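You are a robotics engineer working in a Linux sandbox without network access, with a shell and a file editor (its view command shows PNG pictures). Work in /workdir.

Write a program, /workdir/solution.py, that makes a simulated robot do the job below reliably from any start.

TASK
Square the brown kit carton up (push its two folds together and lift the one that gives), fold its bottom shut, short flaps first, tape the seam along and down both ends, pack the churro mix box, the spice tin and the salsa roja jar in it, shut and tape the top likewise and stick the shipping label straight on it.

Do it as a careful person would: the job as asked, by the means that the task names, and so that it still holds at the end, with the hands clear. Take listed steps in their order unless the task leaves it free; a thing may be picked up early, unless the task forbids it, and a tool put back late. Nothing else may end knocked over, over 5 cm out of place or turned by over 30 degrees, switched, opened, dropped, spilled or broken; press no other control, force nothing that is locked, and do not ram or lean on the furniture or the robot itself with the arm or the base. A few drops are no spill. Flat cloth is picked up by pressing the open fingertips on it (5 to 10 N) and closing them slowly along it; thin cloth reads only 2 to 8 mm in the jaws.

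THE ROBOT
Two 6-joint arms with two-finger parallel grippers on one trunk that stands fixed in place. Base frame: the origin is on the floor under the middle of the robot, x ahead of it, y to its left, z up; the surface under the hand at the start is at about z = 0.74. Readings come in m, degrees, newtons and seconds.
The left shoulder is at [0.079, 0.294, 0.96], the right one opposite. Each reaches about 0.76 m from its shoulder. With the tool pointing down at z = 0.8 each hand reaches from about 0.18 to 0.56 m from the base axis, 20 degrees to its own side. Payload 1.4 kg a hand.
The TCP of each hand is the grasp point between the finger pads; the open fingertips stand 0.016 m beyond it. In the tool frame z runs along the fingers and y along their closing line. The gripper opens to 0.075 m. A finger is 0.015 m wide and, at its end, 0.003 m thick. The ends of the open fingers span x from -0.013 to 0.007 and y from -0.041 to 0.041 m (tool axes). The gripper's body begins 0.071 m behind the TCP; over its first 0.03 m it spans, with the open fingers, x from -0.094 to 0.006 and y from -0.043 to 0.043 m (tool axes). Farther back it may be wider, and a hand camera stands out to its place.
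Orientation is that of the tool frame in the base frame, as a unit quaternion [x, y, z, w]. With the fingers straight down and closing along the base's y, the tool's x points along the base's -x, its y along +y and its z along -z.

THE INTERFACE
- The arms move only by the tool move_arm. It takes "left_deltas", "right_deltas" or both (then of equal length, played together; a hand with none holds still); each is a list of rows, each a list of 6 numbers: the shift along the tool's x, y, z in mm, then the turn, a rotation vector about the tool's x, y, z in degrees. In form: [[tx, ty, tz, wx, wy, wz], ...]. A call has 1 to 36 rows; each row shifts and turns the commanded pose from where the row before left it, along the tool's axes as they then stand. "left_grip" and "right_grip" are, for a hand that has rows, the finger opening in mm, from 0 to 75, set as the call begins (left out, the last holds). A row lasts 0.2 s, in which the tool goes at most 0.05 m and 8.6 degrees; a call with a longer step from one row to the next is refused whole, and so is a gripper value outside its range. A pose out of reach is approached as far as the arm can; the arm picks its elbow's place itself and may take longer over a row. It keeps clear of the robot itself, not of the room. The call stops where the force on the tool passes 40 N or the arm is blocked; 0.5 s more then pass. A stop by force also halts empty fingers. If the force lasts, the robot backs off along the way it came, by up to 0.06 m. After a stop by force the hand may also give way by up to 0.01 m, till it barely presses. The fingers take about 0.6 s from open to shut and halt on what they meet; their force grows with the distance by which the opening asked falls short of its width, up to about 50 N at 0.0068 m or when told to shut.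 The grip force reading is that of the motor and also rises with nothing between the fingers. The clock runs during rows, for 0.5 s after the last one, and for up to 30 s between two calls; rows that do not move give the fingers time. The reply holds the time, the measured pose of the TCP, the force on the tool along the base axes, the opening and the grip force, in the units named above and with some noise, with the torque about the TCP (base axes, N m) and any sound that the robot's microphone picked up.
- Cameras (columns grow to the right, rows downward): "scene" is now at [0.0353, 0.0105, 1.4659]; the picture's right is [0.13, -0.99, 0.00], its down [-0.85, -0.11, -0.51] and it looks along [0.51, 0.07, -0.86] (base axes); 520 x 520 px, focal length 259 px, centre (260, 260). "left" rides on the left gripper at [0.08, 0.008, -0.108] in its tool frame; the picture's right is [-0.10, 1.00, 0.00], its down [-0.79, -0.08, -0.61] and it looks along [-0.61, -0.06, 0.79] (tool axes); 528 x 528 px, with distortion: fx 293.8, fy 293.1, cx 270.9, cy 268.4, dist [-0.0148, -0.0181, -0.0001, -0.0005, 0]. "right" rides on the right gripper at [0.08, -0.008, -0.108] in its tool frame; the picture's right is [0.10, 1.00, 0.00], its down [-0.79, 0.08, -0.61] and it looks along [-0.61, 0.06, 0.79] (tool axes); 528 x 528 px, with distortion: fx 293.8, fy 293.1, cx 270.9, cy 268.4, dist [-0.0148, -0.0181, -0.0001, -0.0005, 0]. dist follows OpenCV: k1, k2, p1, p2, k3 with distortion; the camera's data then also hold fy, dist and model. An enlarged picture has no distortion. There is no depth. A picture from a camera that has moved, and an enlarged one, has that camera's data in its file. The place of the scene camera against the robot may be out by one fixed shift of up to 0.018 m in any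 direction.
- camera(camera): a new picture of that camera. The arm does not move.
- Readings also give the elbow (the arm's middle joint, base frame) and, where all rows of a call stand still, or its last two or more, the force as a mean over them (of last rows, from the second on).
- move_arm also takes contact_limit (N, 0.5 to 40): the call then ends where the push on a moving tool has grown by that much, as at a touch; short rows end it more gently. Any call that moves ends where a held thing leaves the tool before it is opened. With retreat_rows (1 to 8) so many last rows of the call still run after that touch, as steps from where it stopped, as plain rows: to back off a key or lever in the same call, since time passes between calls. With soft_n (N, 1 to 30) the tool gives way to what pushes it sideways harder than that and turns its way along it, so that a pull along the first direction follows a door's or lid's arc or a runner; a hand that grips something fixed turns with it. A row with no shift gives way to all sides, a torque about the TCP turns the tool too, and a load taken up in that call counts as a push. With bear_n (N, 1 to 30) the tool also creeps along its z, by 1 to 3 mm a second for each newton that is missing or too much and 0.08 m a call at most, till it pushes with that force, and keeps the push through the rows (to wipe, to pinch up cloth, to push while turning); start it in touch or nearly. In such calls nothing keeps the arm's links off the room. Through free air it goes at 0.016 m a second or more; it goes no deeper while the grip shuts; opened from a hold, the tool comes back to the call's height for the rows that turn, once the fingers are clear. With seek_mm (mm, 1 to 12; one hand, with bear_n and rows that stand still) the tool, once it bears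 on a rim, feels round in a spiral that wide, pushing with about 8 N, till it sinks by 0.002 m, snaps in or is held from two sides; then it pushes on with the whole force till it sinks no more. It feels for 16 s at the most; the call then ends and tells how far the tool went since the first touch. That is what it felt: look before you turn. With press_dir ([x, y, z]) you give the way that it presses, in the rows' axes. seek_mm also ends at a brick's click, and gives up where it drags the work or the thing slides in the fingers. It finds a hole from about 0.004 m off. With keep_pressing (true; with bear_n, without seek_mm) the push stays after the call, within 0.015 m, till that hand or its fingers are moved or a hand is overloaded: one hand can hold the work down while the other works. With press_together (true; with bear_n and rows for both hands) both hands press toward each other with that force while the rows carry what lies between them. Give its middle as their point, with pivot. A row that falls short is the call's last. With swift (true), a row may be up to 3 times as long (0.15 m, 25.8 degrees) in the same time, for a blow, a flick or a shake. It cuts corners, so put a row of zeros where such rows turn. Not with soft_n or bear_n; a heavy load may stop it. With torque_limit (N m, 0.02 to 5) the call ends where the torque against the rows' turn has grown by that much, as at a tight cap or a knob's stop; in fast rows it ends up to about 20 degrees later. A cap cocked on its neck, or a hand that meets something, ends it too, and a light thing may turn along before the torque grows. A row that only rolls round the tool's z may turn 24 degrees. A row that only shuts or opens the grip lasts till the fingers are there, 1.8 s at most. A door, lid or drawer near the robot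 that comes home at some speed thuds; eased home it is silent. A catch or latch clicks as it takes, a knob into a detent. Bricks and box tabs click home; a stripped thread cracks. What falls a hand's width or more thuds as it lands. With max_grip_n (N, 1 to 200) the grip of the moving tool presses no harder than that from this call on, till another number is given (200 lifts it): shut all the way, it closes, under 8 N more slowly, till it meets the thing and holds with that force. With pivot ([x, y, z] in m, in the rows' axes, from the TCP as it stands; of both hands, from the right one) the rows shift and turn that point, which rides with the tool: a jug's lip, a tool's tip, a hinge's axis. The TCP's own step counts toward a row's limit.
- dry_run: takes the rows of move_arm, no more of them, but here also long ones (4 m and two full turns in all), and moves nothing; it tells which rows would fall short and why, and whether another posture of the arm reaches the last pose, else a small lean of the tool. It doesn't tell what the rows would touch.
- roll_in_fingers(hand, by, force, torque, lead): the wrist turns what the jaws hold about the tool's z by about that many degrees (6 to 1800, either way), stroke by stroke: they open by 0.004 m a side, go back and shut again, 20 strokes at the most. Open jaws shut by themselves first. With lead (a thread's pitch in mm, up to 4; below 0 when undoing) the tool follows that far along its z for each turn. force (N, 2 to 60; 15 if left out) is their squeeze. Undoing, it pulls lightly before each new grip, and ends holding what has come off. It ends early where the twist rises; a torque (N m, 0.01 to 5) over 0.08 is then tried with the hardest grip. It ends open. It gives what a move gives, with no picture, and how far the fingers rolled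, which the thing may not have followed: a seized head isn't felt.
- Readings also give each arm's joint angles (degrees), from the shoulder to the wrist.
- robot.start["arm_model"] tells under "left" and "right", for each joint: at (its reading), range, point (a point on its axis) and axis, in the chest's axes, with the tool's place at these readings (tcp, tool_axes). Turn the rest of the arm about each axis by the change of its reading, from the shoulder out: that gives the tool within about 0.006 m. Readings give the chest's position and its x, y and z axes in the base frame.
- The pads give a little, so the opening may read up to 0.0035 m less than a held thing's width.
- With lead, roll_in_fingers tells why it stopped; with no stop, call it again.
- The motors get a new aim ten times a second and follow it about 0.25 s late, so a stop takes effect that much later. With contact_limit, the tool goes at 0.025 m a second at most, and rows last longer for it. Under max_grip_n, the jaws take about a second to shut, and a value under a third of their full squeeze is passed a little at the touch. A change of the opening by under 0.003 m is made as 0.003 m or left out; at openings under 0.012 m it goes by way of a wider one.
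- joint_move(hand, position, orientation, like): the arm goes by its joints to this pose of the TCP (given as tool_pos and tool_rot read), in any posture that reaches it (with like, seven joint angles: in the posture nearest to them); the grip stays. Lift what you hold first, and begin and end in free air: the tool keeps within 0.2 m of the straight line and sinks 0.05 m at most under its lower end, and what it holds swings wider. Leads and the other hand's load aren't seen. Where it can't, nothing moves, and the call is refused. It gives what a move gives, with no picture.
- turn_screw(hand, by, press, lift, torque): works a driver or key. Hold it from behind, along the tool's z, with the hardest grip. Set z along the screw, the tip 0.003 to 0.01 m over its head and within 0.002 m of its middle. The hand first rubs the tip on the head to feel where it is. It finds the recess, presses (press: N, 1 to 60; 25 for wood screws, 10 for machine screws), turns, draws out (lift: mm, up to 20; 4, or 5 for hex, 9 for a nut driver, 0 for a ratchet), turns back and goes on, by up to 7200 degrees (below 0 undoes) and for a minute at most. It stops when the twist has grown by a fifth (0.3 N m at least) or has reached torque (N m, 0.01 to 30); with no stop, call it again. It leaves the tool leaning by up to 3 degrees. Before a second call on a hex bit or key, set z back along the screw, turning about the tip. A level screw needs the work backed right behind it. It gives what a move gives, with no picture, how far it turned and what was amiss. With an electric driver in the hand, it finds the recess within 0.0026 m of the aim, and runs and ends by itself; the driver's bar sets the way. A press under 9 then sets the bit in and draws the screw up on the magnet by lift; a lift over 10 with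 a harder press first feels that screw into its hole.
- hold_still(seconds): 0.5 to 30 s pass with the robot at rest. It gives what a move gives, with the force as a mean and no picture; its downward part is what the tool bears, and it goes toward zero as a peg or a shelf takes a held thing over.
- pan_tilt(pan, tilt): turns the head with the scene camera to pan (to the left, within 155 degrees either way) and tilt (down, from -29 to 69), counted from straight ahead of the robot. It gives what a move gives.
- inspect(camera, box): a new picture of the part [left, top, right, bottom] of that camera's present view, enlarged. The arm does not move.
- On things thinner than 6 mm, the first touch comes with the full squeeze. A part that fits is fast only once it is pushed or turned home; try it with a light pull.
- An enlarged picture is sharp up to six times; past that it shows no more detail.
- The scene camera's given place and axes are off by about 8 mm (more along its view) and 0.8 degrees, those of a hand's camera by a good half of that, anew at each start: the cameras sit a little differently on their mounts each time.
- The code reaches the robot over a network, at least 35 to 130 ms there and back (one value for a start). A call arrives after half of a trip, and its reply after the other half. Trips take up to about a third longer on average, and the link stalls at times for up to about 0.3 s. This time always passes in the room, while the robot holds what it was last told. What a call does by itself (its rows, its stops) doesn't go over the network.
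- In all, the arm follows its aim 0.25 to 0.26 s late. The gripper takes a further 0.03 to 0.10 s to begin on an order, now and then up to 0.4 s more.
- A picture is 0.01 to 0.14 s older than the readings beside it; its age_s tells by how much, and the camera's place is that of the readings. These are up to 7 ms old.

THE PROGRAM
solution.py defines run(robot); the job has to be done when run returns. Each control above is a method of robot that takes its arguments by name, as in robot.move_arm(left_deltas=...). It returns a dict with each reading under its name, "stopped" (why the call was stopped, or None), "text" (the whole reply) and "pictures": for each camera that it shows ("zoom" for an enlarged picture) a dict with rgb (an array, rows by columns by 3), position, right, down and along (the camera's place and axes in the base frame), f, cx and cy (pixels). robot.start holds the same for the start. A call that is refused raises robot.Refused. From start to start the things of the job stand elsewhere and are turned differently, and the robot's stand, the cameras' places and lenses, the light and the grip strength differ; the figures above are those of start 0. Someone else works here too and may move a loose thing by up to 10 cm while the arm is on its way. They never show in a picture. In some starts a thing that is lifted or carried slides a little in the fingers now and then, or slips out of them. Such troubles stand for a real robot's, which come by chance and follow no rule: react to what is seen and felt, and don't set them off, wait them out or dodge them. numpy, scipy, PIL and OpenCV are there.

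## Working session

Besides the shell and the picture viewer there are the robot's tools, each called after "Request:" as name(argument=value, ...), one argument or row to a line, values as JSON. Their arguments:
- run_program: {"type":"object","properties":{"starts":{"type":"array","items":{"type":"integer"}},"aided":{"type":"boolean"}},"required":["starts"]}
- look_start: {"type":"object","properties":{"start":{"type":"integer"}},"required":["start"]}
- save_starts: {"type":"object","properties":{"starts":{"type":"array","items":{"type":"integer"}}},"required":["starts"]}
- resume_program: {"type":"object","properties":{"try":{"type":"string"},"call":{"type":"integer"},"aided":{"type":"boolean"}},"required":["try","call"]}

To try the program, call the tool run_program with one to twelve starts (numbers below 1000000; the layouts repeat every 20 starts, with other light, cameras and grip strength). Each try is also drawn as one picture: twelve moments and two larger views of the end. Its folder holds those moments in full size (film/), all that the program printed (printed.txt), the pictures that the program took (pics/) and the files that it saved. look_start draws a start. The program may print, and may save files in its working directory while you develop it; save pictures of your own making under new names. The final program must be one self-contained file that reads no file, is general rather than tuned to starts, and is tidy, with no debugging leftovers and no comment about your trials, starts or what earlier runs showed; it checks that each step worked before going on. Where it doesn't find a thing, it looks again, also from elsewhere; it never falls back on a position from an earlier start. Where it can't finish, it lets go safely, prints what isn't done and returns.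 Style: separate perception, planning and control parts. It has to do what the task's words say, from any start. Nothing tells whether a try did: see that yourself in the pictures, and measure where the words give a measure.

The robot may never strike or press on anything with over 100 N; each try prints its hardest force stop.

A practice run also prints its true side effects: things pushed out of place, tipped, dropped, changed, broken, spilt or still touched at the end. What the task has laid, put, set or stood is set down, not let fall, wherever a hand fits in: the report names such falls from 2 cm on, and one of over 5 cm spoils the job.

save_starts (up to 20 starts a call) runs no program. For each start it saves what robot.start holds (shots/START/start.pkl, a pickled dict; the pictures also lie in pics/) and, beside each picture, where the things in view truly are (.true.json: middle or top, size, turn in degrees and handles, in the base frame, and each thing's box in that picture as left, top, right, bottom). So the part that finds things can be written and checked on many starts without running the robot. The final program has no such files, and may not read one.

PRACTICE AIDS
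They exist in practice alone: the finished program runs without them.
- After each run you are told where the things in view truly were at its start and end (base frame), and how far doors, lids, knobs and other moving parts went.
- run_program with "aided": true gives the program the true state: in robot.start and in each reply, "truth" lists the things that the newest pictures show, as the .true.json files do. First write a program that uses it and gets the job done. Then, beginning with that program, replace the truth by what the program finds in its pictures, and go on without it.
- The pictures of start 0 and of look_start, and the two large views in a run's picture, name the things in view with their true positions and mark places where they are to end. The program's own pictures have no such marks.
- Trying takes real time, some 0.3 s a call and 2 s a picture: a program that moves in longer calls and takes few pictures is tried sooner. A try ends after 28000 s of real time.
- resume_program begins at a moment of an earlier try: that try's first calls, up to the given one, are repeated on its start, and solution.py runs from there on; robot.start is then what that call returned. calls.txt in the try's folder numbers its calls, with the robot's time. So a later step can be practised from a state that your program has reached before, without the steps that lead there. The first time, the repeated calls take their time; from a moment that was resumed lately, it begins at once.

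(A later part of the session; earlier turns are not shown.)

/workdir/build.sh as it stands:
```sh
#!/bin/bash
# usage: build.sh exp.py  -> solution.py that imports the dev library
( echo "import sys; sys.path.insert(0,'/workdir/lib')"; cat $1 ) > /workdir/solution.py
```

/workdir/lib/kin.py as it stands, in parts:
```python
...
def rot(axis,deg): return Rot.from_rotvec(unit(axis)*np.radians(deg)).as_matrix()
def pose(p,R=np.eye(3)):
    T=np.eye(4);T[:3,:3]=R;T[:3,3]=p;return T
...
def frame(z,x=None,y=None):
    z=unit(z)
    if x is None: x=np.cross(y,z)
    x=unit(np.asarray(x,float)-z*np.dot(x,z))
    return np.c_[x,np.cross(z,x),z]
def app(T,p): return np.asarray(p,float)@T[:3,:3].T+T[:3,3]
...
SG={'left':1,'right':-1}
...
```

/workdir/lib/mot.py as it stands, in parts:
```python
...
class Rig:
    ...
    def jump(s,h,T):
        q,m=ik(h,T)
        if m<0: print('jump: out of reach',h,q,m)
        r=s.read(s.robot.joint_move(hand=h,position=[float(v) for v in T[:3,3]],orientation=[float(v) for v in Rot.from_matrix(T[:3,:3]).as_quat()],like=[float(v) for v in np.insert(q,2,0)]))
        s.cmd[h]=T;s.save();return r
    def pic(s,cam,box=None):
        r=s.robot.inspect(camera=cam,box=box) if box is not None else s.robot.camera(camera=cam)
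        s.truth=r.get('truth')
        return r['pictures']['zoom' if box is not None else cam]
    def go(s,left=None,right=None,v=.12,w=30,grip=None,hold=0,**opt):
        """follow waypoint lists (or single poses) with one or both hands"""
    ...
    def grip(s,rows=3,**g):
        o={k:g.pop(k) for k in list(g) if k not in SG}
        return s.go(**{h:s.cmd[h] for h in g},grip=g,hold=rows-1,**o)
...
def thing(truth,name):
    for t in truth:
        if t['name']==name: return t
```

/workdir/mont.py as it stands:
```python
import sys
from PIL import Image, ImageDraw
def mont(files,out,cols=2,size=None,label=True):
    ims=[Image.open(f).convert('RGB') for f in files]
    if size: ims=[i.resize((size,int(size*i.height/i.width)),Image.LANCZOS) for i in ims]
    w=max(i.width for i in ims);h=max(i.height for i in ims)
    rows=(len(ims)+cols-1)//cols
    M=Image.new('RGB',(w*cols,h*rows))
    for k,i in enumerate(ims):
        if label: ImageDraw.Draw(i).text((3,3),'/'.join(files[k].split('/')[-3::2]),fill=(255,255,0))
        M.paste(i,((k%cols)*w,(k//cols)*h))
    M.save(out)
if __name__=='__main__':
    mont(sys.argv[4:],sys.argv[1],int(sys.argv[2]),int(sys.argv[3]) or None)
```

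```bash
cd /workdir; ls; ls runs; cat lib/mot.py; cat lib/kin.py; cat lib/cam.py
```

```text
build.sh
dev
lib
m.png
m2.png
mont.py
pics
runs
shots
solution.py
start0
t0.py
002_start0
003_start0
004_start0
005_start17
006_start17
007_start17
008_start17
009_start17
010_start17
011_start17
012_start17
013_start17
014_start17
from kin import *
import pickle, os
np.set_printoptions(precision=4,suppress=True,linewidth=200)
def tpose(r,side): return pose(r[side+'_tool_pos'],Rot.from_quat(r[side+'_tool_rot']).as_matrix())
def row(A,B):
    D=inv(A)@B;return [float(v) for v in np.r_[D[:3,3]*1000,rvec(D[:3,:3])]]
class Rig:
    def __init__(s,robot):
        s.robot=robot;s.last=robot.start;s.watch=[];s.log=[]
        s.T={};s.cmd={};s.F={};s.q={};s.w={}
        if 'left_tool_pos' not in robot.start: s.last=robot.hold_still(seconds=.5)
        s.read(s.last);s.cmd=dict(s.T);s.truth=robot.start.get('truth');s.scene0=(robot.start.get('pictures') or {}).get('scene') or s.pic('scene')
        s.mem={};s.restore()
    def restore(s):
        import glob
        if not s.last.get('clock'): return
        for f in sorted(glob.glob('/workdir/runs/*/state.pkl'))[::-1][:60]:
            if os.path.abspath(f)==os.path.abspath('state.pkl'): continue
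            best=None
            with open(f,'rb') as fh:
                while True:
                    try: d=pickle.load(fh)
                    except EOFError: break
                    if d['clock']<=s.last['clock']+1e-6: best=d
            if best and s.last['clock']-best['clock']<35 and all(np.abs(best['T'][h]-s.T[h]).max()<.002 for h in SG):
                s.cmd=best['cmd'];s.mem=best['mem'];print('restored',f,best['clock']);return
        print('NOT restored')
    def save(s):
        with open('state.pkl','ab') as fh: pickle.dump(dict(clock=s.last['clock'],T=s.T,cmd=s.cmd,mem=s.mem,q=s.q,F=s.F,M={h:s.last.get(h+'_moment') for h in SG},w=s.w),fh)
    def read(s,r):
        s.last=r
        for h in SG:
            if h+'_tool_pos' in r:
                s.T[h]=tpose(r,h);s.F[h]=np.array(r[h+'_contact_force']);s.q[h]=np.delete(r[h+'_joint angles'],2);s.w[h]=r[h+'_gripper_width']
        return r
    def show(s,tag='',hands=('left','right')):
        for h in hands:
            print(f"{tag} t={s.last.get('clock')} {h[0]} p={s.T[h][:3,3].round(3)} d={((s.T[h][:3,3]-s.cmd[h][:3,3])*1000).round(0)} da={rvec(s.T[h][:3,:3]@s.cmd[h][:3,:3].T).round(1)} F={s.F[h]} w={s.w[h]} q={s.q[h].round(0)}")

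    def jump(s,h,T):
        q,m=ik(h,T)
        if m<0: print('jump: out of reach',h,q,m)
        r=s.read(s.robot.joint_move(hand=h,position=[float(v) for v in T[:3,3]],orientation=[float(v) for v in Rot.from_matrix(T[:3,:3]).as_quat()],like=[float(v) for v in np.insert(q,2,0)]))
        s.cmd[h]=T;s.save();return r
    def pic(s,cam,box=None):
        r=s.robot.inspect(camera=cam,box=box) if box is not None else s.robot.camera(camera=cam)
        s.truth=r.get('truth')
        return r['pictures']['zoom' if box is not None else cam]
    def go(s,left=None,right=None,v=.12,w=30,grip=None,hold=0,**opt):
        """follow waypoint lists (or single poses) with one or both hands"""
        paths={h:(p if isinstance(p,list) else [p]) for h,p in (('left',left),('right',right)) if p is not None}
        n=max(len(p) for p in paths.values());seq={h:[] for h in paths};cur={h:s.cmd[h] for h in paths}
        for k in range(n):
            nxt={h:p[min(k,len(p)-1)] for h,p in paths.items()};m=1
            for h in paths:
                d=np.array(row(cur[h],nxt[h]));m=max(m,int(np.ceil(max(np.linalg.norm(d[:3])/(v*200),np.linalg.norm(d[3:])/(w*.2))-1e-6)))
            for h in paths: seq[h]+=[lerp(cur[h],nxt[h],(i+1)/m) for i in range(m)]
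            cur=nxt
        for h in paths:
            seq[h]+=[seq[h][-1]]*hold
            ms=[ik(h,T) for T in seq[h]];k=int(np.argmin([m[1] for m in ms]))
            if ms[k][1]<0: print('WARN reach',h,k,len(ms),ms[k])
        N=len(next(iter(seq.values())))
        for i in range(0,N,36):
            args=dict(opt)
            for h in paths:
                part=[s.cmd[h]]+seq[h][i:i+36];args[h+'_deltas']=[row(a,b) for a,b in zip(part,part[1:])];s.cmd[h]=part[-1]
                if grip and h in grip and i==0: args[h+'_grip']=grip[h]
            r=s.read(s.robot.move_arm(**args))
            if r.get('truth'): s.truth=r['truth']
            if r['stopped']:
                print('   STOP',r['stopped'][:75])
                for h in paths: s.cmd[h]=s.T[h]
                s.save();break
            s.save()
        return r
    def grip(s,rows=3,**g):
        o={k:g.pop(k) for k in list(g) if k not in SG}
        return s.go(**{h:s.cmd[h] for h in g},grip=g,hold=rows-1,**o)
    def snap(s,centre,size=.5,tag=''):
        from cam import Cam
        c=Cam(s.scene0);uv=c.proj(np.array(centre,float));half=size/2*c.K[0,0]/np.linalg.norm(c.T[:3,3]-centre)
        uv=np.clip(uv,half,520-half)
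        p=s.pic('scene',[int(uv[0]-half),int(uv[1]-half),int(uv[0]+half),int(uv[1]+half)]);s.state(tag);return p
    def state(s,tag=''):
        o=[]
        for t in s.truth or []:
            n=t['name'].replace('brown kit carton','C')
            if 'now' in t: o.append(''.join(w[0] if w not in('bottom','back') else w[:2] for w in n.split()[1:])+f"={t['now']:.0f}")
            elif n=='C' or any(w in n for w in s.watch): o.append(f"{n}{t.get('centre')} y{t.get('yaw')} t{t.get('tilt')}")
        print('  #',tag,' '.join(sorted(o)))
def thing(truth,name):
    for t in truth:
        if t['name']==name: return t
import numpy as np
from scipy.spatial.transform import Rotation as Rot
X,Y,Z=np.eye(3)
def unit(v):
    v=np.asarray(v,float); return v/np.linalg.norm(v)
def rot(axis,deg): return Rot.from_rotvec(unit(axis)*np.radians(deg)).as_matrix()
def pose(p,R=np.eye(3)):
    T=np.eye(4);T[:3,:3]=R;T[:3,3]=p;return T
def inv(T): return pose(-T[:3,:3].T@T[:3,3],T[:3,:3].T)
def frame(z,x=None,y=None):
    z=unit(z)
    if x is None: x=np.cross(y,z)
    x=unit(np.asarray(x,float)-z*np.dot(x,z))
    return np.c_[x,np.cross(z,x),z]
def app(T,p): return np.asarray(p,float)@T[:3,:3].T+T[:3,3]
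def shift(T,d): return pose(T[:3,3]+np.asarray(d,float),T[:3,:3])
def about(p,axis,deg):
    R=rot(axis,deg);p=np.asarray(p,float);return pose(p-R@p,R)
def rvec(R): return np.degrees(Rot.from_matrix(R).as_rotvec())
def lerp(A,B,t):
    w=Rot.from_matrix(A[:3,:3].T@B[:3,:3]).as_rotvec()
    return pose(A[:3,3]*(1-t)+B[:3,3]*t,A[:3,:3]@Rot.from_rotvec(w*t).as_matrix())
SG={'left':1,'right':-1}
LIM=np.array([[-148,173],[-88,118],[2,175],[-88,88],[2,178],[-118,118.]])
Q0=np.array([0,0,90,0,90,0.])
def joints(side):
    s=SG[side]
    P=np.array([[.06,.3*s,.92],[.08,.3*s,.96],[.08,.3*s,1.224],[.325,.3*s,1.284],[.399,.3*s,1.284],[.399,.3*s,1.284]])
    A=np.array([-s*Z,Y,Y,Y,s*Z,-s*X])
    return P,A,pose([.5653,.3*s,1.24],np.c_[-Z,Y,X])
def fk(side,q,all=False):
    P,A,T0=joints(side);T=np.eye(4);Ts=[]
    for p,a,d in zip(P,A,np.asarray(q)-Q0):
        T=T@about(p,a,d);Ts.append(T)
    if all: return T@T0,[app(t,p) for t,p in zip(Ts,P)],[t[:3,:3]@a for t,a in zip(Ts,A)]
    return T@T0
def ik(side,T):
    """joint angles and the margin (deg) to the nearest limit; negative when out of reach"""
    s=SG[side];R=T[:3,:3]
    W=T[:3,3]-.1663*R[:,2]-.044*R[:,0]-[.06,.3*s,.96]
    az=np.arctan2(W[1],W[0]);e=np.array([np.cos(az),np.sin(az),0]);n=np.cross(Z,e)
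    z=R[:,2];u=unit(z-n*(z@n))
    yaw=np.degrees(np.arcsin(np.clip(z@n,-1,1)))
    pitch=np.degrees(np.arctan2(-u[2],u@e))
    if pitch<-100: pitch+=360
    P=W-.074*u;r,h=P@e-.02,P[2];d=np.hypot(r,h);a,b=.264,np.hypot(.245,.06)
    c=(d*d-a*a-b*b)/(2*a*b);over=max(0,d-a-b)
    bend=np.arccos(np.clip(c,-1,1))
    q2=np.degrees(np.arctan2(r,h)-np.arctan2(b*np.sin(bend),a+b*np.cos(bend)))
    q3=np.degrees(bend+np.arctan2(.06,.245))
    q4=pitch-q2-(q3-90)
    x0=np.cross(n,u);y0=np.cross(z,x0)
    roll=np.degrees(np.arctan2(R[:,0]@y0,R[:,0]@x0))
    q=np.array([-s*np.degrees(az),q2,q3,q4,90+s*yaw,-s*roll])
    m=min((q-LIM[:,0]).min(),(LIM[:,1]-q).min(),np.degrees(bend)-over*1000)
    return q,m
from kin import *
import cv2, json
from PIL import Image
def loadpic(path):
    d=json.load(open(path+'.json'));d['rgb']=np.array(Image.open(path+'.png').convert('RGB'));return d
class Cam:
    def __init__(s,p,T=None):
        s.rgb=p['rgb'];s.T=pose(p['position'],frame(p['along'],x=p['right'])) if T is None else T
        s.K=np.array([[p['f'],0,p['cx']],[0,p.get('fy',p['f']),p['cy']],[0,0,1.]]);s.D=np.array(p.get('dist',np.zeros(5)),float)
    def proj(s,P):
        c=app(inv(s.T),P);x=c[...,0]/c[...,2];y=c[...,1]/c[...,2];r=np.minimum(x*x+y*y,2.2);k1,k2,p1,p2,k3=s.D
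        g=1+k1*r+k2*r*r
        u=x*g+2*p1*x*y+p2*(r+2*x*x);v=y*g+p1*(r+2*y*y)+2*p2*x*y
        out=np.stack([u*s.K[0,0]+s.K[0,2],v*s.K[1,1]+s.K[1,2]],-1)
        out[c[...,2]<=0]=-1e4
        return out
    def ray(s,uv):
        n=cv2.undistortPoints(np.array(uv,float).reshape(-1,1,2),s.K,s.D).reshape(-1,2)
        return (np.c_[n,np.ones(len(n))]@s.T[:3,:3].T).reshape(np.shape(uv)[:-1]+(3,))
    def onz(s,uv,z):
        d=s.ray(uv);o=s.T[:3,3];return o+d*((z-o[2])/d[...,2])[...,None]
    def top(s,z,x0,x1,y0,y1,res=.001):
        xs=np.arange(x1,x0,-res);ys=np.arange(y1,y0,-res)
        P=np.stack(np.broadcast_arrays(xs[:,None],ys[None,:],z),-1);uv=s.proj(P).astype(np.float32)
        return cv2.remap(s.rgb,uv[...,0]-.5,uv[...,1]-.5,cv2.INTER_CUBIC)
def grid(im,x1,y1,res,step=.01):
    im=im.copy();h,w=im.shape[:2]
    for k in range(int(h*res/step)+1):
        r=int(round(k*step/res));im[r:r+1,::4]=(0,255,255)
        if k%2==0: cv2.putText(im,f'{x1-k*step:.2f}',(0,r+4),0,.4,(255,255,0))
    for k in range(int(w*res/step)+1):
        c=int(round(k*step/res));im[::4,c:c+1]=(0,255,255)
        if k%3==0: cv2.putText(im,f'{y1-k*step:.2f}',(c-15,12),0,.4,(255,255,0))
    return im
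def tri(cams,uvs):
    A=np.zeros((3,3));b=np.zeros(3)
    for c,uv in zip(cams,uvs):
        d=unit(c.ray(uv));M=np.eye(3)-np.outer(d,d);A+=M;b+=M@c.T[:3,3]
    p=np.linalg.solve(A,b);return p,[np.linalg.norm(c.proj(p)-uv).round(1) for c,uv in zip(cams,uvs)]
```

```bash
cd /workdir; cat dev/e2.py; cat dev/e4.py; cat dev/e5.py; ls runs/014_start17/pics
```

```text
from mot import *
def run(robot):
    g=Rig(robot)
    c=thing(g.truth,'brown kit carton');yaw=np.radians(c['yaw']);e=np.array([np.cos(yaw),np.sin(yaw),0]);a=np.cross(Z,e)
    O=np.array(c['centre']);O[2]=.74
    def tip(p,lean):
        # lean>0: pointing to the right (+e)
        z=-Z*np.cos(np.radians(lean))+e*np.sin(np.radians(lean));R=frame(z,x=-a)
        return pose(p-R@[-.003,0,.016],R)
    L=lambda s,h,lean=0: tip(O+e*s+Z*h,lean)
    r=g.go(left=L(-.13,.12,15),right=L(.28,.12,-35),grip=dict(left=0,right=0))
    g.go(left=L(-.13,.025,15),right=L(.28,.025,-35));
    for h in (.005,-.005,-.015):
        g.go(left=L(-.13,h,15),right=L(.28,h,-35),v=.04);g.show('touch')
    hl=app(g.T['left'],[-.003,0,.016])[2]-.74;hr=app(g.T['right'],[-.003,0,.016])[2]-.74;print(hl,hr)
    g.go(left=L(-.13,hl+.001,15),right=L(.28,hr+.001,-35))
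    g.go(left=L(-.112,hl+.001,15),right=L(.262,hr+.001,-35),v=.03);g.show('near');g.snap(O+e*.075)
    def at(A):
        t=np.radians(A);f=np.array([.11+.15*np.cos(t),.15*np.sin(t)]);d=.004+.02*min(1,A/30)
        return L(-.111,hl+.001,15+A*.3),L(f[0]-.006-d*.3*np.cos(t),hr+max(.001,f[1]-d),-35-A*.25)
    A0=0
    for A in [8,25,60,90]:
        P=[at(x) for x in np.linspace(A0,A,6)];A0=A
        g.go(left=[p[0] for p in P],right=[p[1] for p in P],v=.05);g.snap(O+e*.075,tag=A)
    g.go(right=shift(g.cmd['right'],e*.06),v=.03);g.snap(O+e*.075,tag='released')
    g.read(robot.hold_still(seconds=10));g.snap(O+e*.075,tag='10 s')
from mot import *
def run(robot):
    g=Rig(robot)
    def geo():
        c=thing(g.truth,'brown kit carton');yaw=np.radians(c['yaw']);e=np.array([np.cos(yaw),np.sin(yaw),0]);a=np.cross(Z,e)
        O=np.array(c['centre']);O[2]=.74;return O,e,a
    O,e,a=geo()
    def L(s,h,lean=0,d=0):
        fw=15 if lean>0 else 0
        z=-Z*np.cos(np.radians(lean))+e*np.sin(np.radians(lean));R=rot(e,fw)@frame(z,x=-a)
        return pose(O+e*s+Z*h+a*d-R@[-.003,0,.016],R)
    # slide to a clear place
    g.jump('left',L(0,.08,40));g.jump('right',L(.2,.08,-20))
    g.go(left=L(0,-.008,40),right=L(.2,-.008,-20));A=g.cmd.copy();O=np.array([.44,-.08,.74]);e=-Y;a=X
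    g.go(left=L(0,-.008,40),right=L(.2,-.008,-20),v=.06);g.go(left=L(0,.08,40),right=L(.2,.08,-20));g.pic('scene');g.state('slid');O,e,a=geo()
    th=lambda h: app(g.T[h],[-.003,0,.016])[2]-.74
    ll,lr=40,-45
    g.go(left=[L(-.13,.06,ll),L(-.13,-.012,ll)],right=[L(.28,.06,lr),L(.28,-.012,lr)],v=.08)
    hl,hr=th('left'),th('right');print('lean',ll,lr,hl,hr)
    dr=.004
    g.go(left=[L(-.13,hl+.02,ll),L(-.125,hl-.004,ll),L(-.112,hl-.004,ll)],right=[L(.28,hr+.02,lr),L(.275,hr+dr-.002,lr),L(.262,hr+dr-.002,lr)],v=.06)
    g.snap(O+e*.075,.5);g.pic('right',[180,130,350,300]);g.pic('left',[180,130,350,300])
    for p,up in [(.02,0),(.02,.02),(.035,.04),(.05,.06),(.065,.08),(.08,.1)]:
        g.go(left=L(-.11+p,hl-.004,ll),right=L(.26-p,hr+dr+up,lr),v=.03,hold=3);g.show(f'{p} {up}');g.snap(O+e*.075,.5)
from mot import *
def down(p,yaw,fw=0):
    d=rot(Z,yaw)@X;return pose(p,rot(np.cross(d,Z),fw)@frame(-Z,x=-d))
def run(robot):
    g=Rig(robot);g.watch=['tape','tin']
    # hand pictures
    TR=pose([.40,-.03,1.0],frame(X,x=Y))
    for R,name in [(frame(X,x=Y),'a'),(frame(X,x=-Z),'b')]:
        g.jump('right',pose([.47,-.16,1.0],R))
        for w in (75,0):
            g.grip(right=w);p=g.snap([.40,-.16,1.0],.32);pickle.dump((p,g.T['right']),open(f'hand_{name}{w}.pkl','wb'))
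    g.jump('right',down([.36,-.42,.95],0));g.grip(right=60);g.pic('scene')
    t=thing(g.truth,'spice tin');p=np.array(t['centre']);T=down(p+[0,0,.005],t['yaw'])
    g.go(left=[shift(T,[0,0,.1]),T]);g.grip(left=0,max_grip_n=12,rows=6);g.show('tin',['left'])
    T2=down([.40,.42,.763],-20);g.go(left=[shift(T,[0,0,.1]),shift(T2,[0,0,.1]),T2]);g.grip(left=75);g.go(left=shift(T2,[0,0,.15]))
    t=thing(g.truth,'red tape gun') ; print(t)
    h=np.array([.439,-.473,.769]) if t is None else np.array(t['handles'][0]);u=rot(Z,10)@X
    T=down(h+u*.04-[0,0,.005],10)
    g.go(right=[shift(T,[0,0,.1]),T]);g.show('gun',['right']);g.grip(right=0,rows=6);print(g.last['right_grasp_force'])
    g.go(right=shift(T,[0,0,.08]),v=.05,hold=3);g.show('lift',['right']);print(g.last['right_mean force'],g.last['right_moment']);g.snap(h,.5,'lifted');g.pic('right')
    T2=down(h+u*.04+[-.02,-.12,-.005],0);g.go(right=shift(T2,[0,0,.08]));g.snap(h,.5,'moved');g.go(right=T2,v=.05);g.grip(right=60);g.go(right=shift(T2,[0,0,.15]));g.snap(h,.5,'down')
    # slide carton
    TL=down([.48,.0,.755],0);TR=down([.48,-.2,.755],0)
    g.go(left=shift(TL,[0,0,.1]),right=shift(TR,[0,0,.1]),grip=dict(left=0,right=0),v=.2)
    g.go(left=[TL,shift(TL,[-.06,0,0]),shift(TL,[-.06,0,.1])],right=[TR,shift(TR,[-.06,0,0]),shift(TR,[-.06,0,.1])],v=.06);g.snap([.45,-.1,.75],.7,'slid')
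042_zoom.json
042_zoom.png
043_scene.json
043_scene.png
050_scene.json
050_scene.png
054_zoom.json
054_zoom.png
055_zoom.json
055_zoom.png
056_zoom.json
056_zoom.png
058_zoom.json
058_zoom.png
060_zoom.json
060_zoom.png
063_zoom.json
063_zoom.png
065_zoom.json
065_zoom.png
067_zoom.json
067_zoom.png
070_zoom.json
070_zoom.png
```

```bash
cd /workdir; python mont.py m.png 3 520 runs/014_start17/pics/{054,055,056,060,065,070}_zoom.png; cat runs/014_start17/printed.txt | cut -c1-260; cat runs/006_start17/printed.txt | cut -c1-260
```

```text
restored /workdir/runs/011_start17/state.pkl 52.0
  # slid C[0.488, -0.06, 0.742] y-101.0 t0 babof=0 batf=0 baw=178 fbof=-0 ftf=0 lbof=0 ltf=0 lw=2
lean 40 -45 0.0019040198964369592 0.0006417244353129625
  #  C[0.488, -0.06, 0.742] y-101.0 t0 babof=0 batf=0 baw=178 fbof=-0 ftf=0 lbof=0 ltf=0 lw=2
0.02 0 t=67.6 l p=[0.507 0.057 0.753] d=[ 6. 18.  4.] da=[0.3 0.9 2.1] F=[0.2 6.2 3.7] w=0.0 q=[16. 62. 72. 26. 52.  9.]
0.02 0 t=67.6 r p=[ 0.436 -0.324  0.754] d=[ -1. -17.  -2.] da=[-1.7  0.2 -1. ] F=[-1.2 -6.7  1.5] w=0.0 q=[-20.  55.  89.  44.  47. -11.]
  #  C[0.489, -0.059, 0.742] y-101.0 t0 babof=0 batf=0 baw=178 fbof=-0 ftf=0 lbof=0 ltf=0 lw=2
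0.02 0.02 t=69.7 l p=[0.507 0.057 0.753] d=[ 6. 18.  4.] da=[0.3 0.9 2.1] F=[1.5 6.7 3.8] w=0.0 q=[16. 62. 72. 26. 52.  9.]
0.02 0.02 t=69.7 r p=[ 0.437 -0.323  0.766] d=[ -0. -17. -10.] da=[-2.7 -0.3 -0.5] F=[ 0.2 -5.4 -1.2] w=0.0 q=[-20.  53.  89.  45.  48. -11.]
  #  C[0.489, -0.059, 0.745] y-100.0 t2 babof=0 batf=0 baw=178 fbof=-0 ftf=0 lbof=0 ltf=0 lw=2
0.035 0.04 t=72.0 l p=[0.507 0.056 0.754] d=[ 8. 31.  5.] da=[2.5 1.2 3.1] F=[-0.8  9.8  5.1] w=0.0 q=[17. 61. 72. 27. 55. 10.]
0.035 0.04 t=72.0 r p=[ 0.443 -0.321  0.784] d=[  3. -30. -12.] da=[-4.9 -1.4 -0.8] F=[ 0.2 -8.8 -0.5] w=0.0 q=[-19.  49.  90.  44.  50.  -9.]
  #  C[0.492, -0.059, 0.751] y-100.0 t4 babof=0 batf=0 baw=178 fbof=-0 ftf=0 lbof=0 ltf=0 lw=2
0.05 0.06 t=74.3 l p=[0.507 0.055 0.754] d=[11. 44.  5.] da=[4.4 1.7 4.4] F=[-0.6 13.5  9.2] w=0.0 q=[18. 61. 71. 28. 57. 12.]
0.05 0.06 t=74.3 r p=[ 0.446 -0.318  0.803] d=[  4. -41. -13.] da=[-7.2 -1.8 -1.3] F=[ -1.9 -11.1  -0.4] w=0.0 q=[-18.  46.  91.  45.  52.  -7.]
  #  C[0.493, -0.058, 0.756] y-99.0 t7 babof=0 batf=0 baw=178 fbof=-0 ftf=0 lbof=0 ltf=0 lw=2
0.065 0.08 t=76.6 l p=[0.507 0.053 0.754] d=[14. 58.  5.] da=[6.5 2.  5.5] F=[-2.8 17.   9.8] w=0.0 q=[18. 61. 71. 29. 59. 13.]
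0.065 0.08 t=76.6 r p=[ 0.452 -0.314  0.821] d=[  6. -52. -15.] da=[-9.2 -2.5 -2. ] F=[ -1.2 -15.3   0.9] w=0.0 q=[-16.  42.  91.  45.  54.  -5.]
  #  C[0.497, -0.057, 0.762] y-99.0 t10 babof=0 batf=0 baw=178 fbof=0 ftf=0 lbof=0 ltf=0 lw=2
0.08 0.1 t=78.9 l p=[0.506 0.052 0.754] d=[17. 71.  5.] da=[8.9 2.5 6.6] F=[-4.7 21.1 12.1] w=0.0 q=[19. 61. 70. 31. 62. 14.]
0.08 0.1 t=78.9 r p=[ 0.458 -0.309  0.841] d=[ 10. -62. -15.] da=[-11.2  -3.3  -2.7] F=[ -1.8 -17.4   2.3] w=0.0 q=[-15.  39.  90.  46.  55.  -2.]
  #  C[0.499, -0.056, 0.768] y-98.0 t13 babof=0 batf=0 baw=178 fbof=0 ftf=0 lbof=0 ltf=0 lw=2
touch t=6.3 l p=[0.498 0.104 0.765] d=[ 1. -0.  4.] da=[ 0.1 -0.5  0.1] F=[0.3 0.7 0.3] w=0.0 q=[18. 64. 57. 54. 76. 18.]
touch t=6.3 r p=[ 0.499 -0.318  0.762] d=[2. 1. 4.] da=[-0.3 -0.3  0.1] F=[-4.2  0.7  1.4] w=0.0 q=[-13.  70.  52.  67.  56. -16.]
touch t=7.3 l p=[0.498 0.104 0.755] d=[1. 0. 5.] da=[ 0.1 -0.4  0.2] F=[-4.   0.   1.4] w=0.0 q=[18. 65. 58. 52. 76. 18.]
touch t=7.3 r p=[ 0.5   -0.319  0.761] d=[ 3. -0. 13.] da=[-0.2 -0.5  0.1] F=[-0.7  0.1  4. ] w=0.0 q=[-13.  70.  52.  66.  56. -16.]
touch t=8.3 l p=[0.498 0.104 0.755] d=[ 1. -0. 15.] da=[ 0.1 -0.4  0.2] F=[-0.7  0.3  4.4] w=0.0 q=[18. 65. 58. 52. 76. 18.]
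touch t=8.3 r p=[ 0.5   -0.317  0.761] d=[ 3.  2. 22.] da=[ 0.7 -0.5 -0. ] F=[-3.6  2.6  6.3] w=0.0 q=[-13.  70.  52.  66.  55. -16.]
-0.000436213074973435 0.007639437520613357
near t=10.2 l p=[0.498 0.086 0.758] d=[1. 0. 2.] da=[-0.1 -0.2  0. ] F=[-3.5  0.6  0. ] w=0.0 q=[20. 67. 54. 54. 76. 20.]
near t=10.2 r p=[ 0.499 -0.302  0.762] d=[ 2. -0.  1.] da=[ 0.5 -0.2 -0.1] F=[ 0.8 -1.1  0.4] w=0.0 q=[-12.  68.  55.  64.  55. -14.]
  #  C[0.5, -0.03, 0.742] y-90.0 t0 babof=0 batf=0 baw=178 fbof=0 ftf=0 lbof=0 ltf=0 lw=2 rbof=-0
  # 8 C[0.499, -0.026, 0.743] y-90.0 t0 babof=0 batf=0 baw=178 fbof=0 ftf=0 lbof=0 ltf=0 lw=2 rbof=-0
  # 25 C[0.5, -0.022, 0.751] y-90.0 t5 babof=0 batf=0 baw=178 fbof=0 ftf=0 lbof=0 ltf=0 lw=2 rbof=-0
  # 60 C[0.499, -0.016, 0.749] y-90.0 t3 babof=0 batf=0 baw=149 fbof=0 ftf=-0 lbof=0 ltf=0 lw=31 rbof=-0
  # 90 C[0.497, -0.03, 0.745] y-91.0 t2 batf=0 baw=85 fbof=1 ftf=-0 lbof=-0 ltf=0 lw=95 rbof=-0 rtf=-0 rw=95
  # released C[0.497, -0.03, 0.744] y-91.0 t1 batf=0 baw=109 fbof=1 ftf=-0 lbof=-0 ltf=0 lw=71 rbof=-0 rtf=-0 rw=71
  # 10 s C[0.497, -0.03, 0.744] y-91.0 t1 batf=0 baw=109 fbof=1 ftf=-0 lbof=-0 ltf=0 lw=71 rbof=-0 rtf=-0 rw=71
```

View /workdir/m.png

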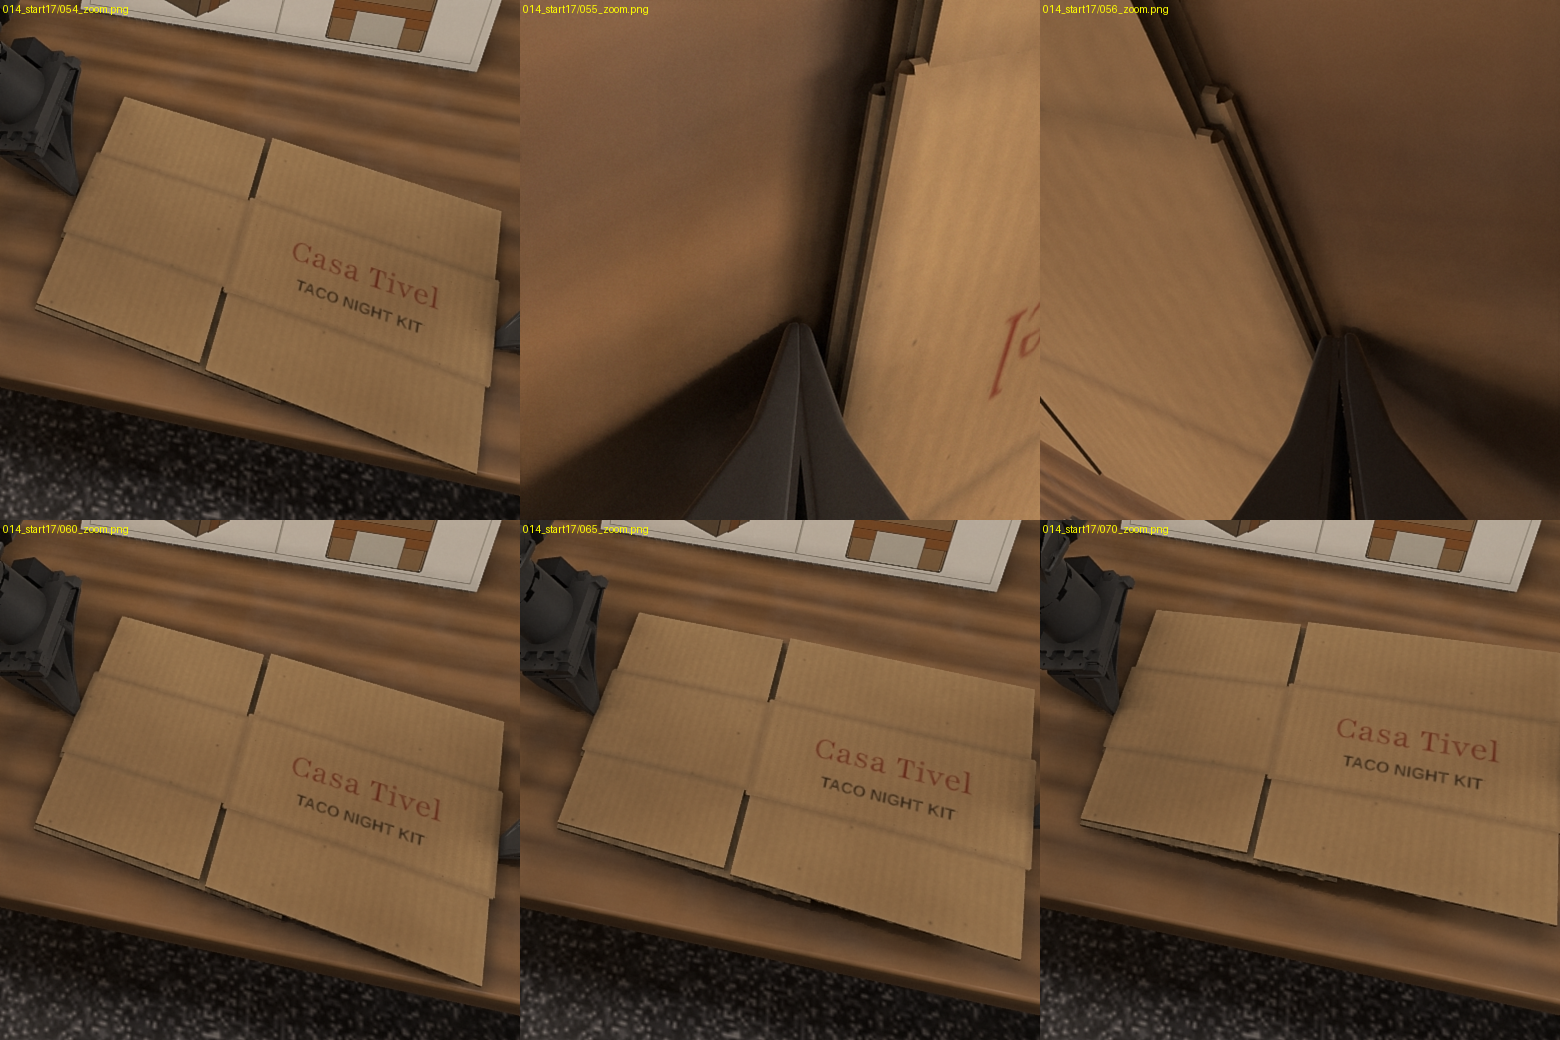

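```bash
cd /workdir; cat > dev/e6.py <<'EOF'
from mot import *
def run(robot):
    g=Rig(robot)
    def geo():
        c=thing(g.truth,'brown kit carton');yaw=np.radians(c['yaw']);e=np.array([np.cos(yaw),np.sin(yaw),0]);a=np.cross(Z,e)
        O=np.array(c['centre']);O[2]=.74;return O,e,a
    def lw():
        for t in g.truth:
            if 'left wall' in t['name']: return t['now']
            if 'back wall' in t['name']: return 180-t['now']
    O,e,a=geo()
    def L(s,h,lean=0,d=0):
        fw=15 if lean>0 else 0
        z=-Z*np.cos(np.radians(lean))+e*np.sin(np.radians(lean));R=rot(e,fw)@frame(z,x=-a)
        return pose(O+e*s+Z*h+a*d-R@[-.003,0,.016],R)
    th=lambda h: app(g.T[h],[-.003,0,.016])[2]-.74
    g.jump('left',L(-.13,.08,40));g.jump('right',L(.28,.08,-40));g.grip(left=0,right=0)
    for ll,lr,dl,dr in [(40,-40,0,.006),(40,-40,0,.004),(40,-40,0,.008),(40,-40,0,.002),(40,-40,.002,.006),(30,-30,0,.006),(50,-50,0,.006),(40,-15,0,.0),(40,-15,0,.004)]:
        g.pic('scene');O,e,a=geo()
        g.go(left=[L(-.135,.03,ll),L(-.135,-.012,ll)],right=[L(.285,.03,lr),L(.285,-.012,lr)],v=.08)
        h0={h:th(h) for h in SG};print('== lean',ll,lr,dl,dr,'touch',h0,'lw',lw())
        cl,cr=h0['left']+dl-(.004 if dl==0 else .002),h0['right']+dr-.002
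        g.go(left=[L(-.135,.015,ll),L(-.118,cl,ll)],right=[L(.285,.02,lr),L(.268,cr,lr)],v=.06)
        for k in range(2):
            er=th('right')-h0['right']-dr;el=th('left')-h0['left']-dl if dl else 0
            if max(abs(er),abs(el))<.0008: break
            cr-=er;cl-=el;g.go(left=L(-.117+k*.001,cl,ll),right=L(.267-k*.001,cr,lr),v=.03)
        for p in [0,.006,.014,.024,.036]:
            g.go(left=L(-.11+p,cl,ll),right=L(.26-p,cr+p*.5,lr),v=.03)
            tl,tr=[app(g.T[h],[-.003,0,.016]) for h in SG]
            print(f"  p={p} hl={(th('left')-h0['left'])*1e3:.1f} hr={(th('right')-h0['right'])*1e3:.1f} dist={np.linalg.norm(tl-tr):.4f} F={g.F['left']@e:.1f},{g.F['right']@e:.1f} lw={lw()}")
            if lw()>4: break
        g.go(left=L(-.135,cl,ll),right=L(.285,cr,lr),v=.04)
        g.go(left=L(-.135,.03,ll),right=L(.285,.03,lr))
        g.pic('scene');print('  after',lw())
        if lw()>2.6:
            O,e,a=geo();g.go(right=[L(.285,.15,-20),L(.1,.15,-20),L(.1,-.0,-20)],hold=5);g.go(right=[L(.1,.1,-20),L(.285,.1,-20)]);print('  flattened',lw())
EOF
./build.sh dev/e6.py; python - <<'EOF'
import json
d=json.load(open('/workdir/shots/17/pics/000_scene.true.json'))
for t in (d if isinstance(d,list) else d['things']): print(t)
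EOF
```

```text
{'name': 'brown kit carton', 'centre': [0.5, -0.03, 0.742], 'size': [0.22, 0.101, 0.004], 'yaw': -90.0, 'tilt': 0, 'foot_top_z': [0.74, 0.743]}
{'name': 'churro mix box', 'centre': [0.505, 0.356, 0.759], 'size': [0.105, 0.052, 0.038], 'yaw': 114.0, 'tilt': 0, 'foot_top_z': [0.74, 0.778], 'box': [191, 253, 218, 272]}
{'name': 'brown kit carton inside', 'top': [0.455, -0.03, 0.818], 'size': [0.208, 0.138], 'yaw': -90.0}
{'name': 'spice tin', 'centre': [0.481, 0.23, 0.756], 'size': [0.08, 0.05, 0.032], 'yaw': 21.0, 'tilt': 0, 'foot_top_z': [0.74, 0.772], 'box': [225, 263, 239, 284]}
{'name': 'salsa roja jar', 'centre': [0.365, 0.351, 0.76], 'size': [0.054, 0.054, 0.041], 'yaw': 12.0, 'tilt': 0, 'foot_top_z': [0.74, 0.781], 'box': [184, 283, 200, 300]}
{'name': 'shipping label', 'centre': [0.615, 0.225, 0.815], 'size': [0.076, 0.114, 0.0], 'yaw': -90.0, 'tilt': 0, 'foot_top_z': [0.814, 0.816], 'box': [228, 229, 252, 251]}
{'name': 'brown kit carton front bottom flap', 'centre': [0.411, -0.03, 0.742], 'handles': [[0.381, 0.006, 0.742]], 'moves': 'turns', 'axis': [0.0, 1.0, 0.0], 'pivot': [0.449, -0.03, 0.742], 'now': 0.0, 'shut_open': [90.0, 0.0], 'box': [263, 305, 321, 317]}
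{'name': 'brown kit carton left bottom flap', 'centre': [0.415, 0.005, 0.748], 'handles': [[0.385, -0.019, 0.749]], 'moves': 'turns', 'axis': [0.0, -1.0, 0.03], 'pivot': [0.453, 0.005, 0.748], 'now': 0.0, 'shut_open': [90.0, 0.0], 'box': [263, 287, 303, 312]}
{'name': 'brown kit carton back bottom flap', 'centre': [0.411, -0.18, 0.751], 'handles': [[0.381, -0.216, 0.751]], 'moves': 'turns', 'axis': [0.0, -1.0, 0.0], 'pivot': [0.449, -0.18, 0.751], 'now': 0.0, 'shut_open': [90.0, 0.0], 'box': [304, 302, 365, 325]}
{'name': 'brown kit carton right bottom flap', 'centre': [0.415, -0.215, 0.744], 'handles': [[0.385, -0.191, 0.744]], 'moves': 'turns', 'axis': [0.0, 1.0, -0.03], 'pivot': [0.453, -0.215, 0.744], 'now': -0.0, 'shut_open': [90.0, 0.0]}
{'name': 'brown kit carton left wall', 'centre': [0.5, 0.005, 0.748], 'moves': 'turns', 'axis': [-1.0, 0.0, 0.0], 'pivot': [0.5, -0.07, 0.749], 'now': 2.0, 'shut_open': [90.0, 0.0], 'box': [266, 268, 301, 293]}
{'name': 'brown kit carton back wall', 'centre': [0.5, -0.18, 0.751], 'moves': 'turns', 'axis': [-1.0, 0.0, 0.0], 'pivot': [0.5, -0.29, 0.749], 'now': 178.0, 'shut_open': [90.0, 0.0], 'box': [338, 278, 364, 306]}
{'name': 'label feeder', 'centre': [0.641, 0.225, 0.777], 'size': [0.12, 0.118, 0.075], 'yaw': -90.0, 'tilt': 0, 'foot_top_z': [0.74, 0.815], 'box': [226, 225, 258, 257]}
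{'name': 'brown kit carton left top flap', 'centre': [0.585, 0.005, 0.748], 'handles': [[0.615, 0.005, 0.748]], 'moves': 'turns', 'axis': [0.0, 1.0, -0.03], 'pivot': [0.547, 0.005, 0.748], 'now': 0.0, 'shut_open': [90.0, 0.0], 'box': [271, 254, 306, 272]}
{'name': 'brown kit carton front top flap', 'centre': [0.589, -0.03, 0.742], 'handles': [[0.619, -0.03, 0.742]], 'moves': 'turns', 'axis': [0.0, -1.0, 0.0], 'pivot': [0.551, -0.03, 0.742], 'now': 0.0, 'shut_open': [90.0, 0.0]}
{'name': 'brown kit carton back top flap', 'centre': [0.589, -0.18, 0.751], 'handles': [[0.619, -0.18, 0.751]], 'moves': 'turns', 'axis': [0.0, 1.0, 0.0], 'pivot': [0.551, -0.18, 0.751], 'now': 0.0, 'shut_open': [90.0, 0.0], 'box': [307, 263, 360, 282]}
```

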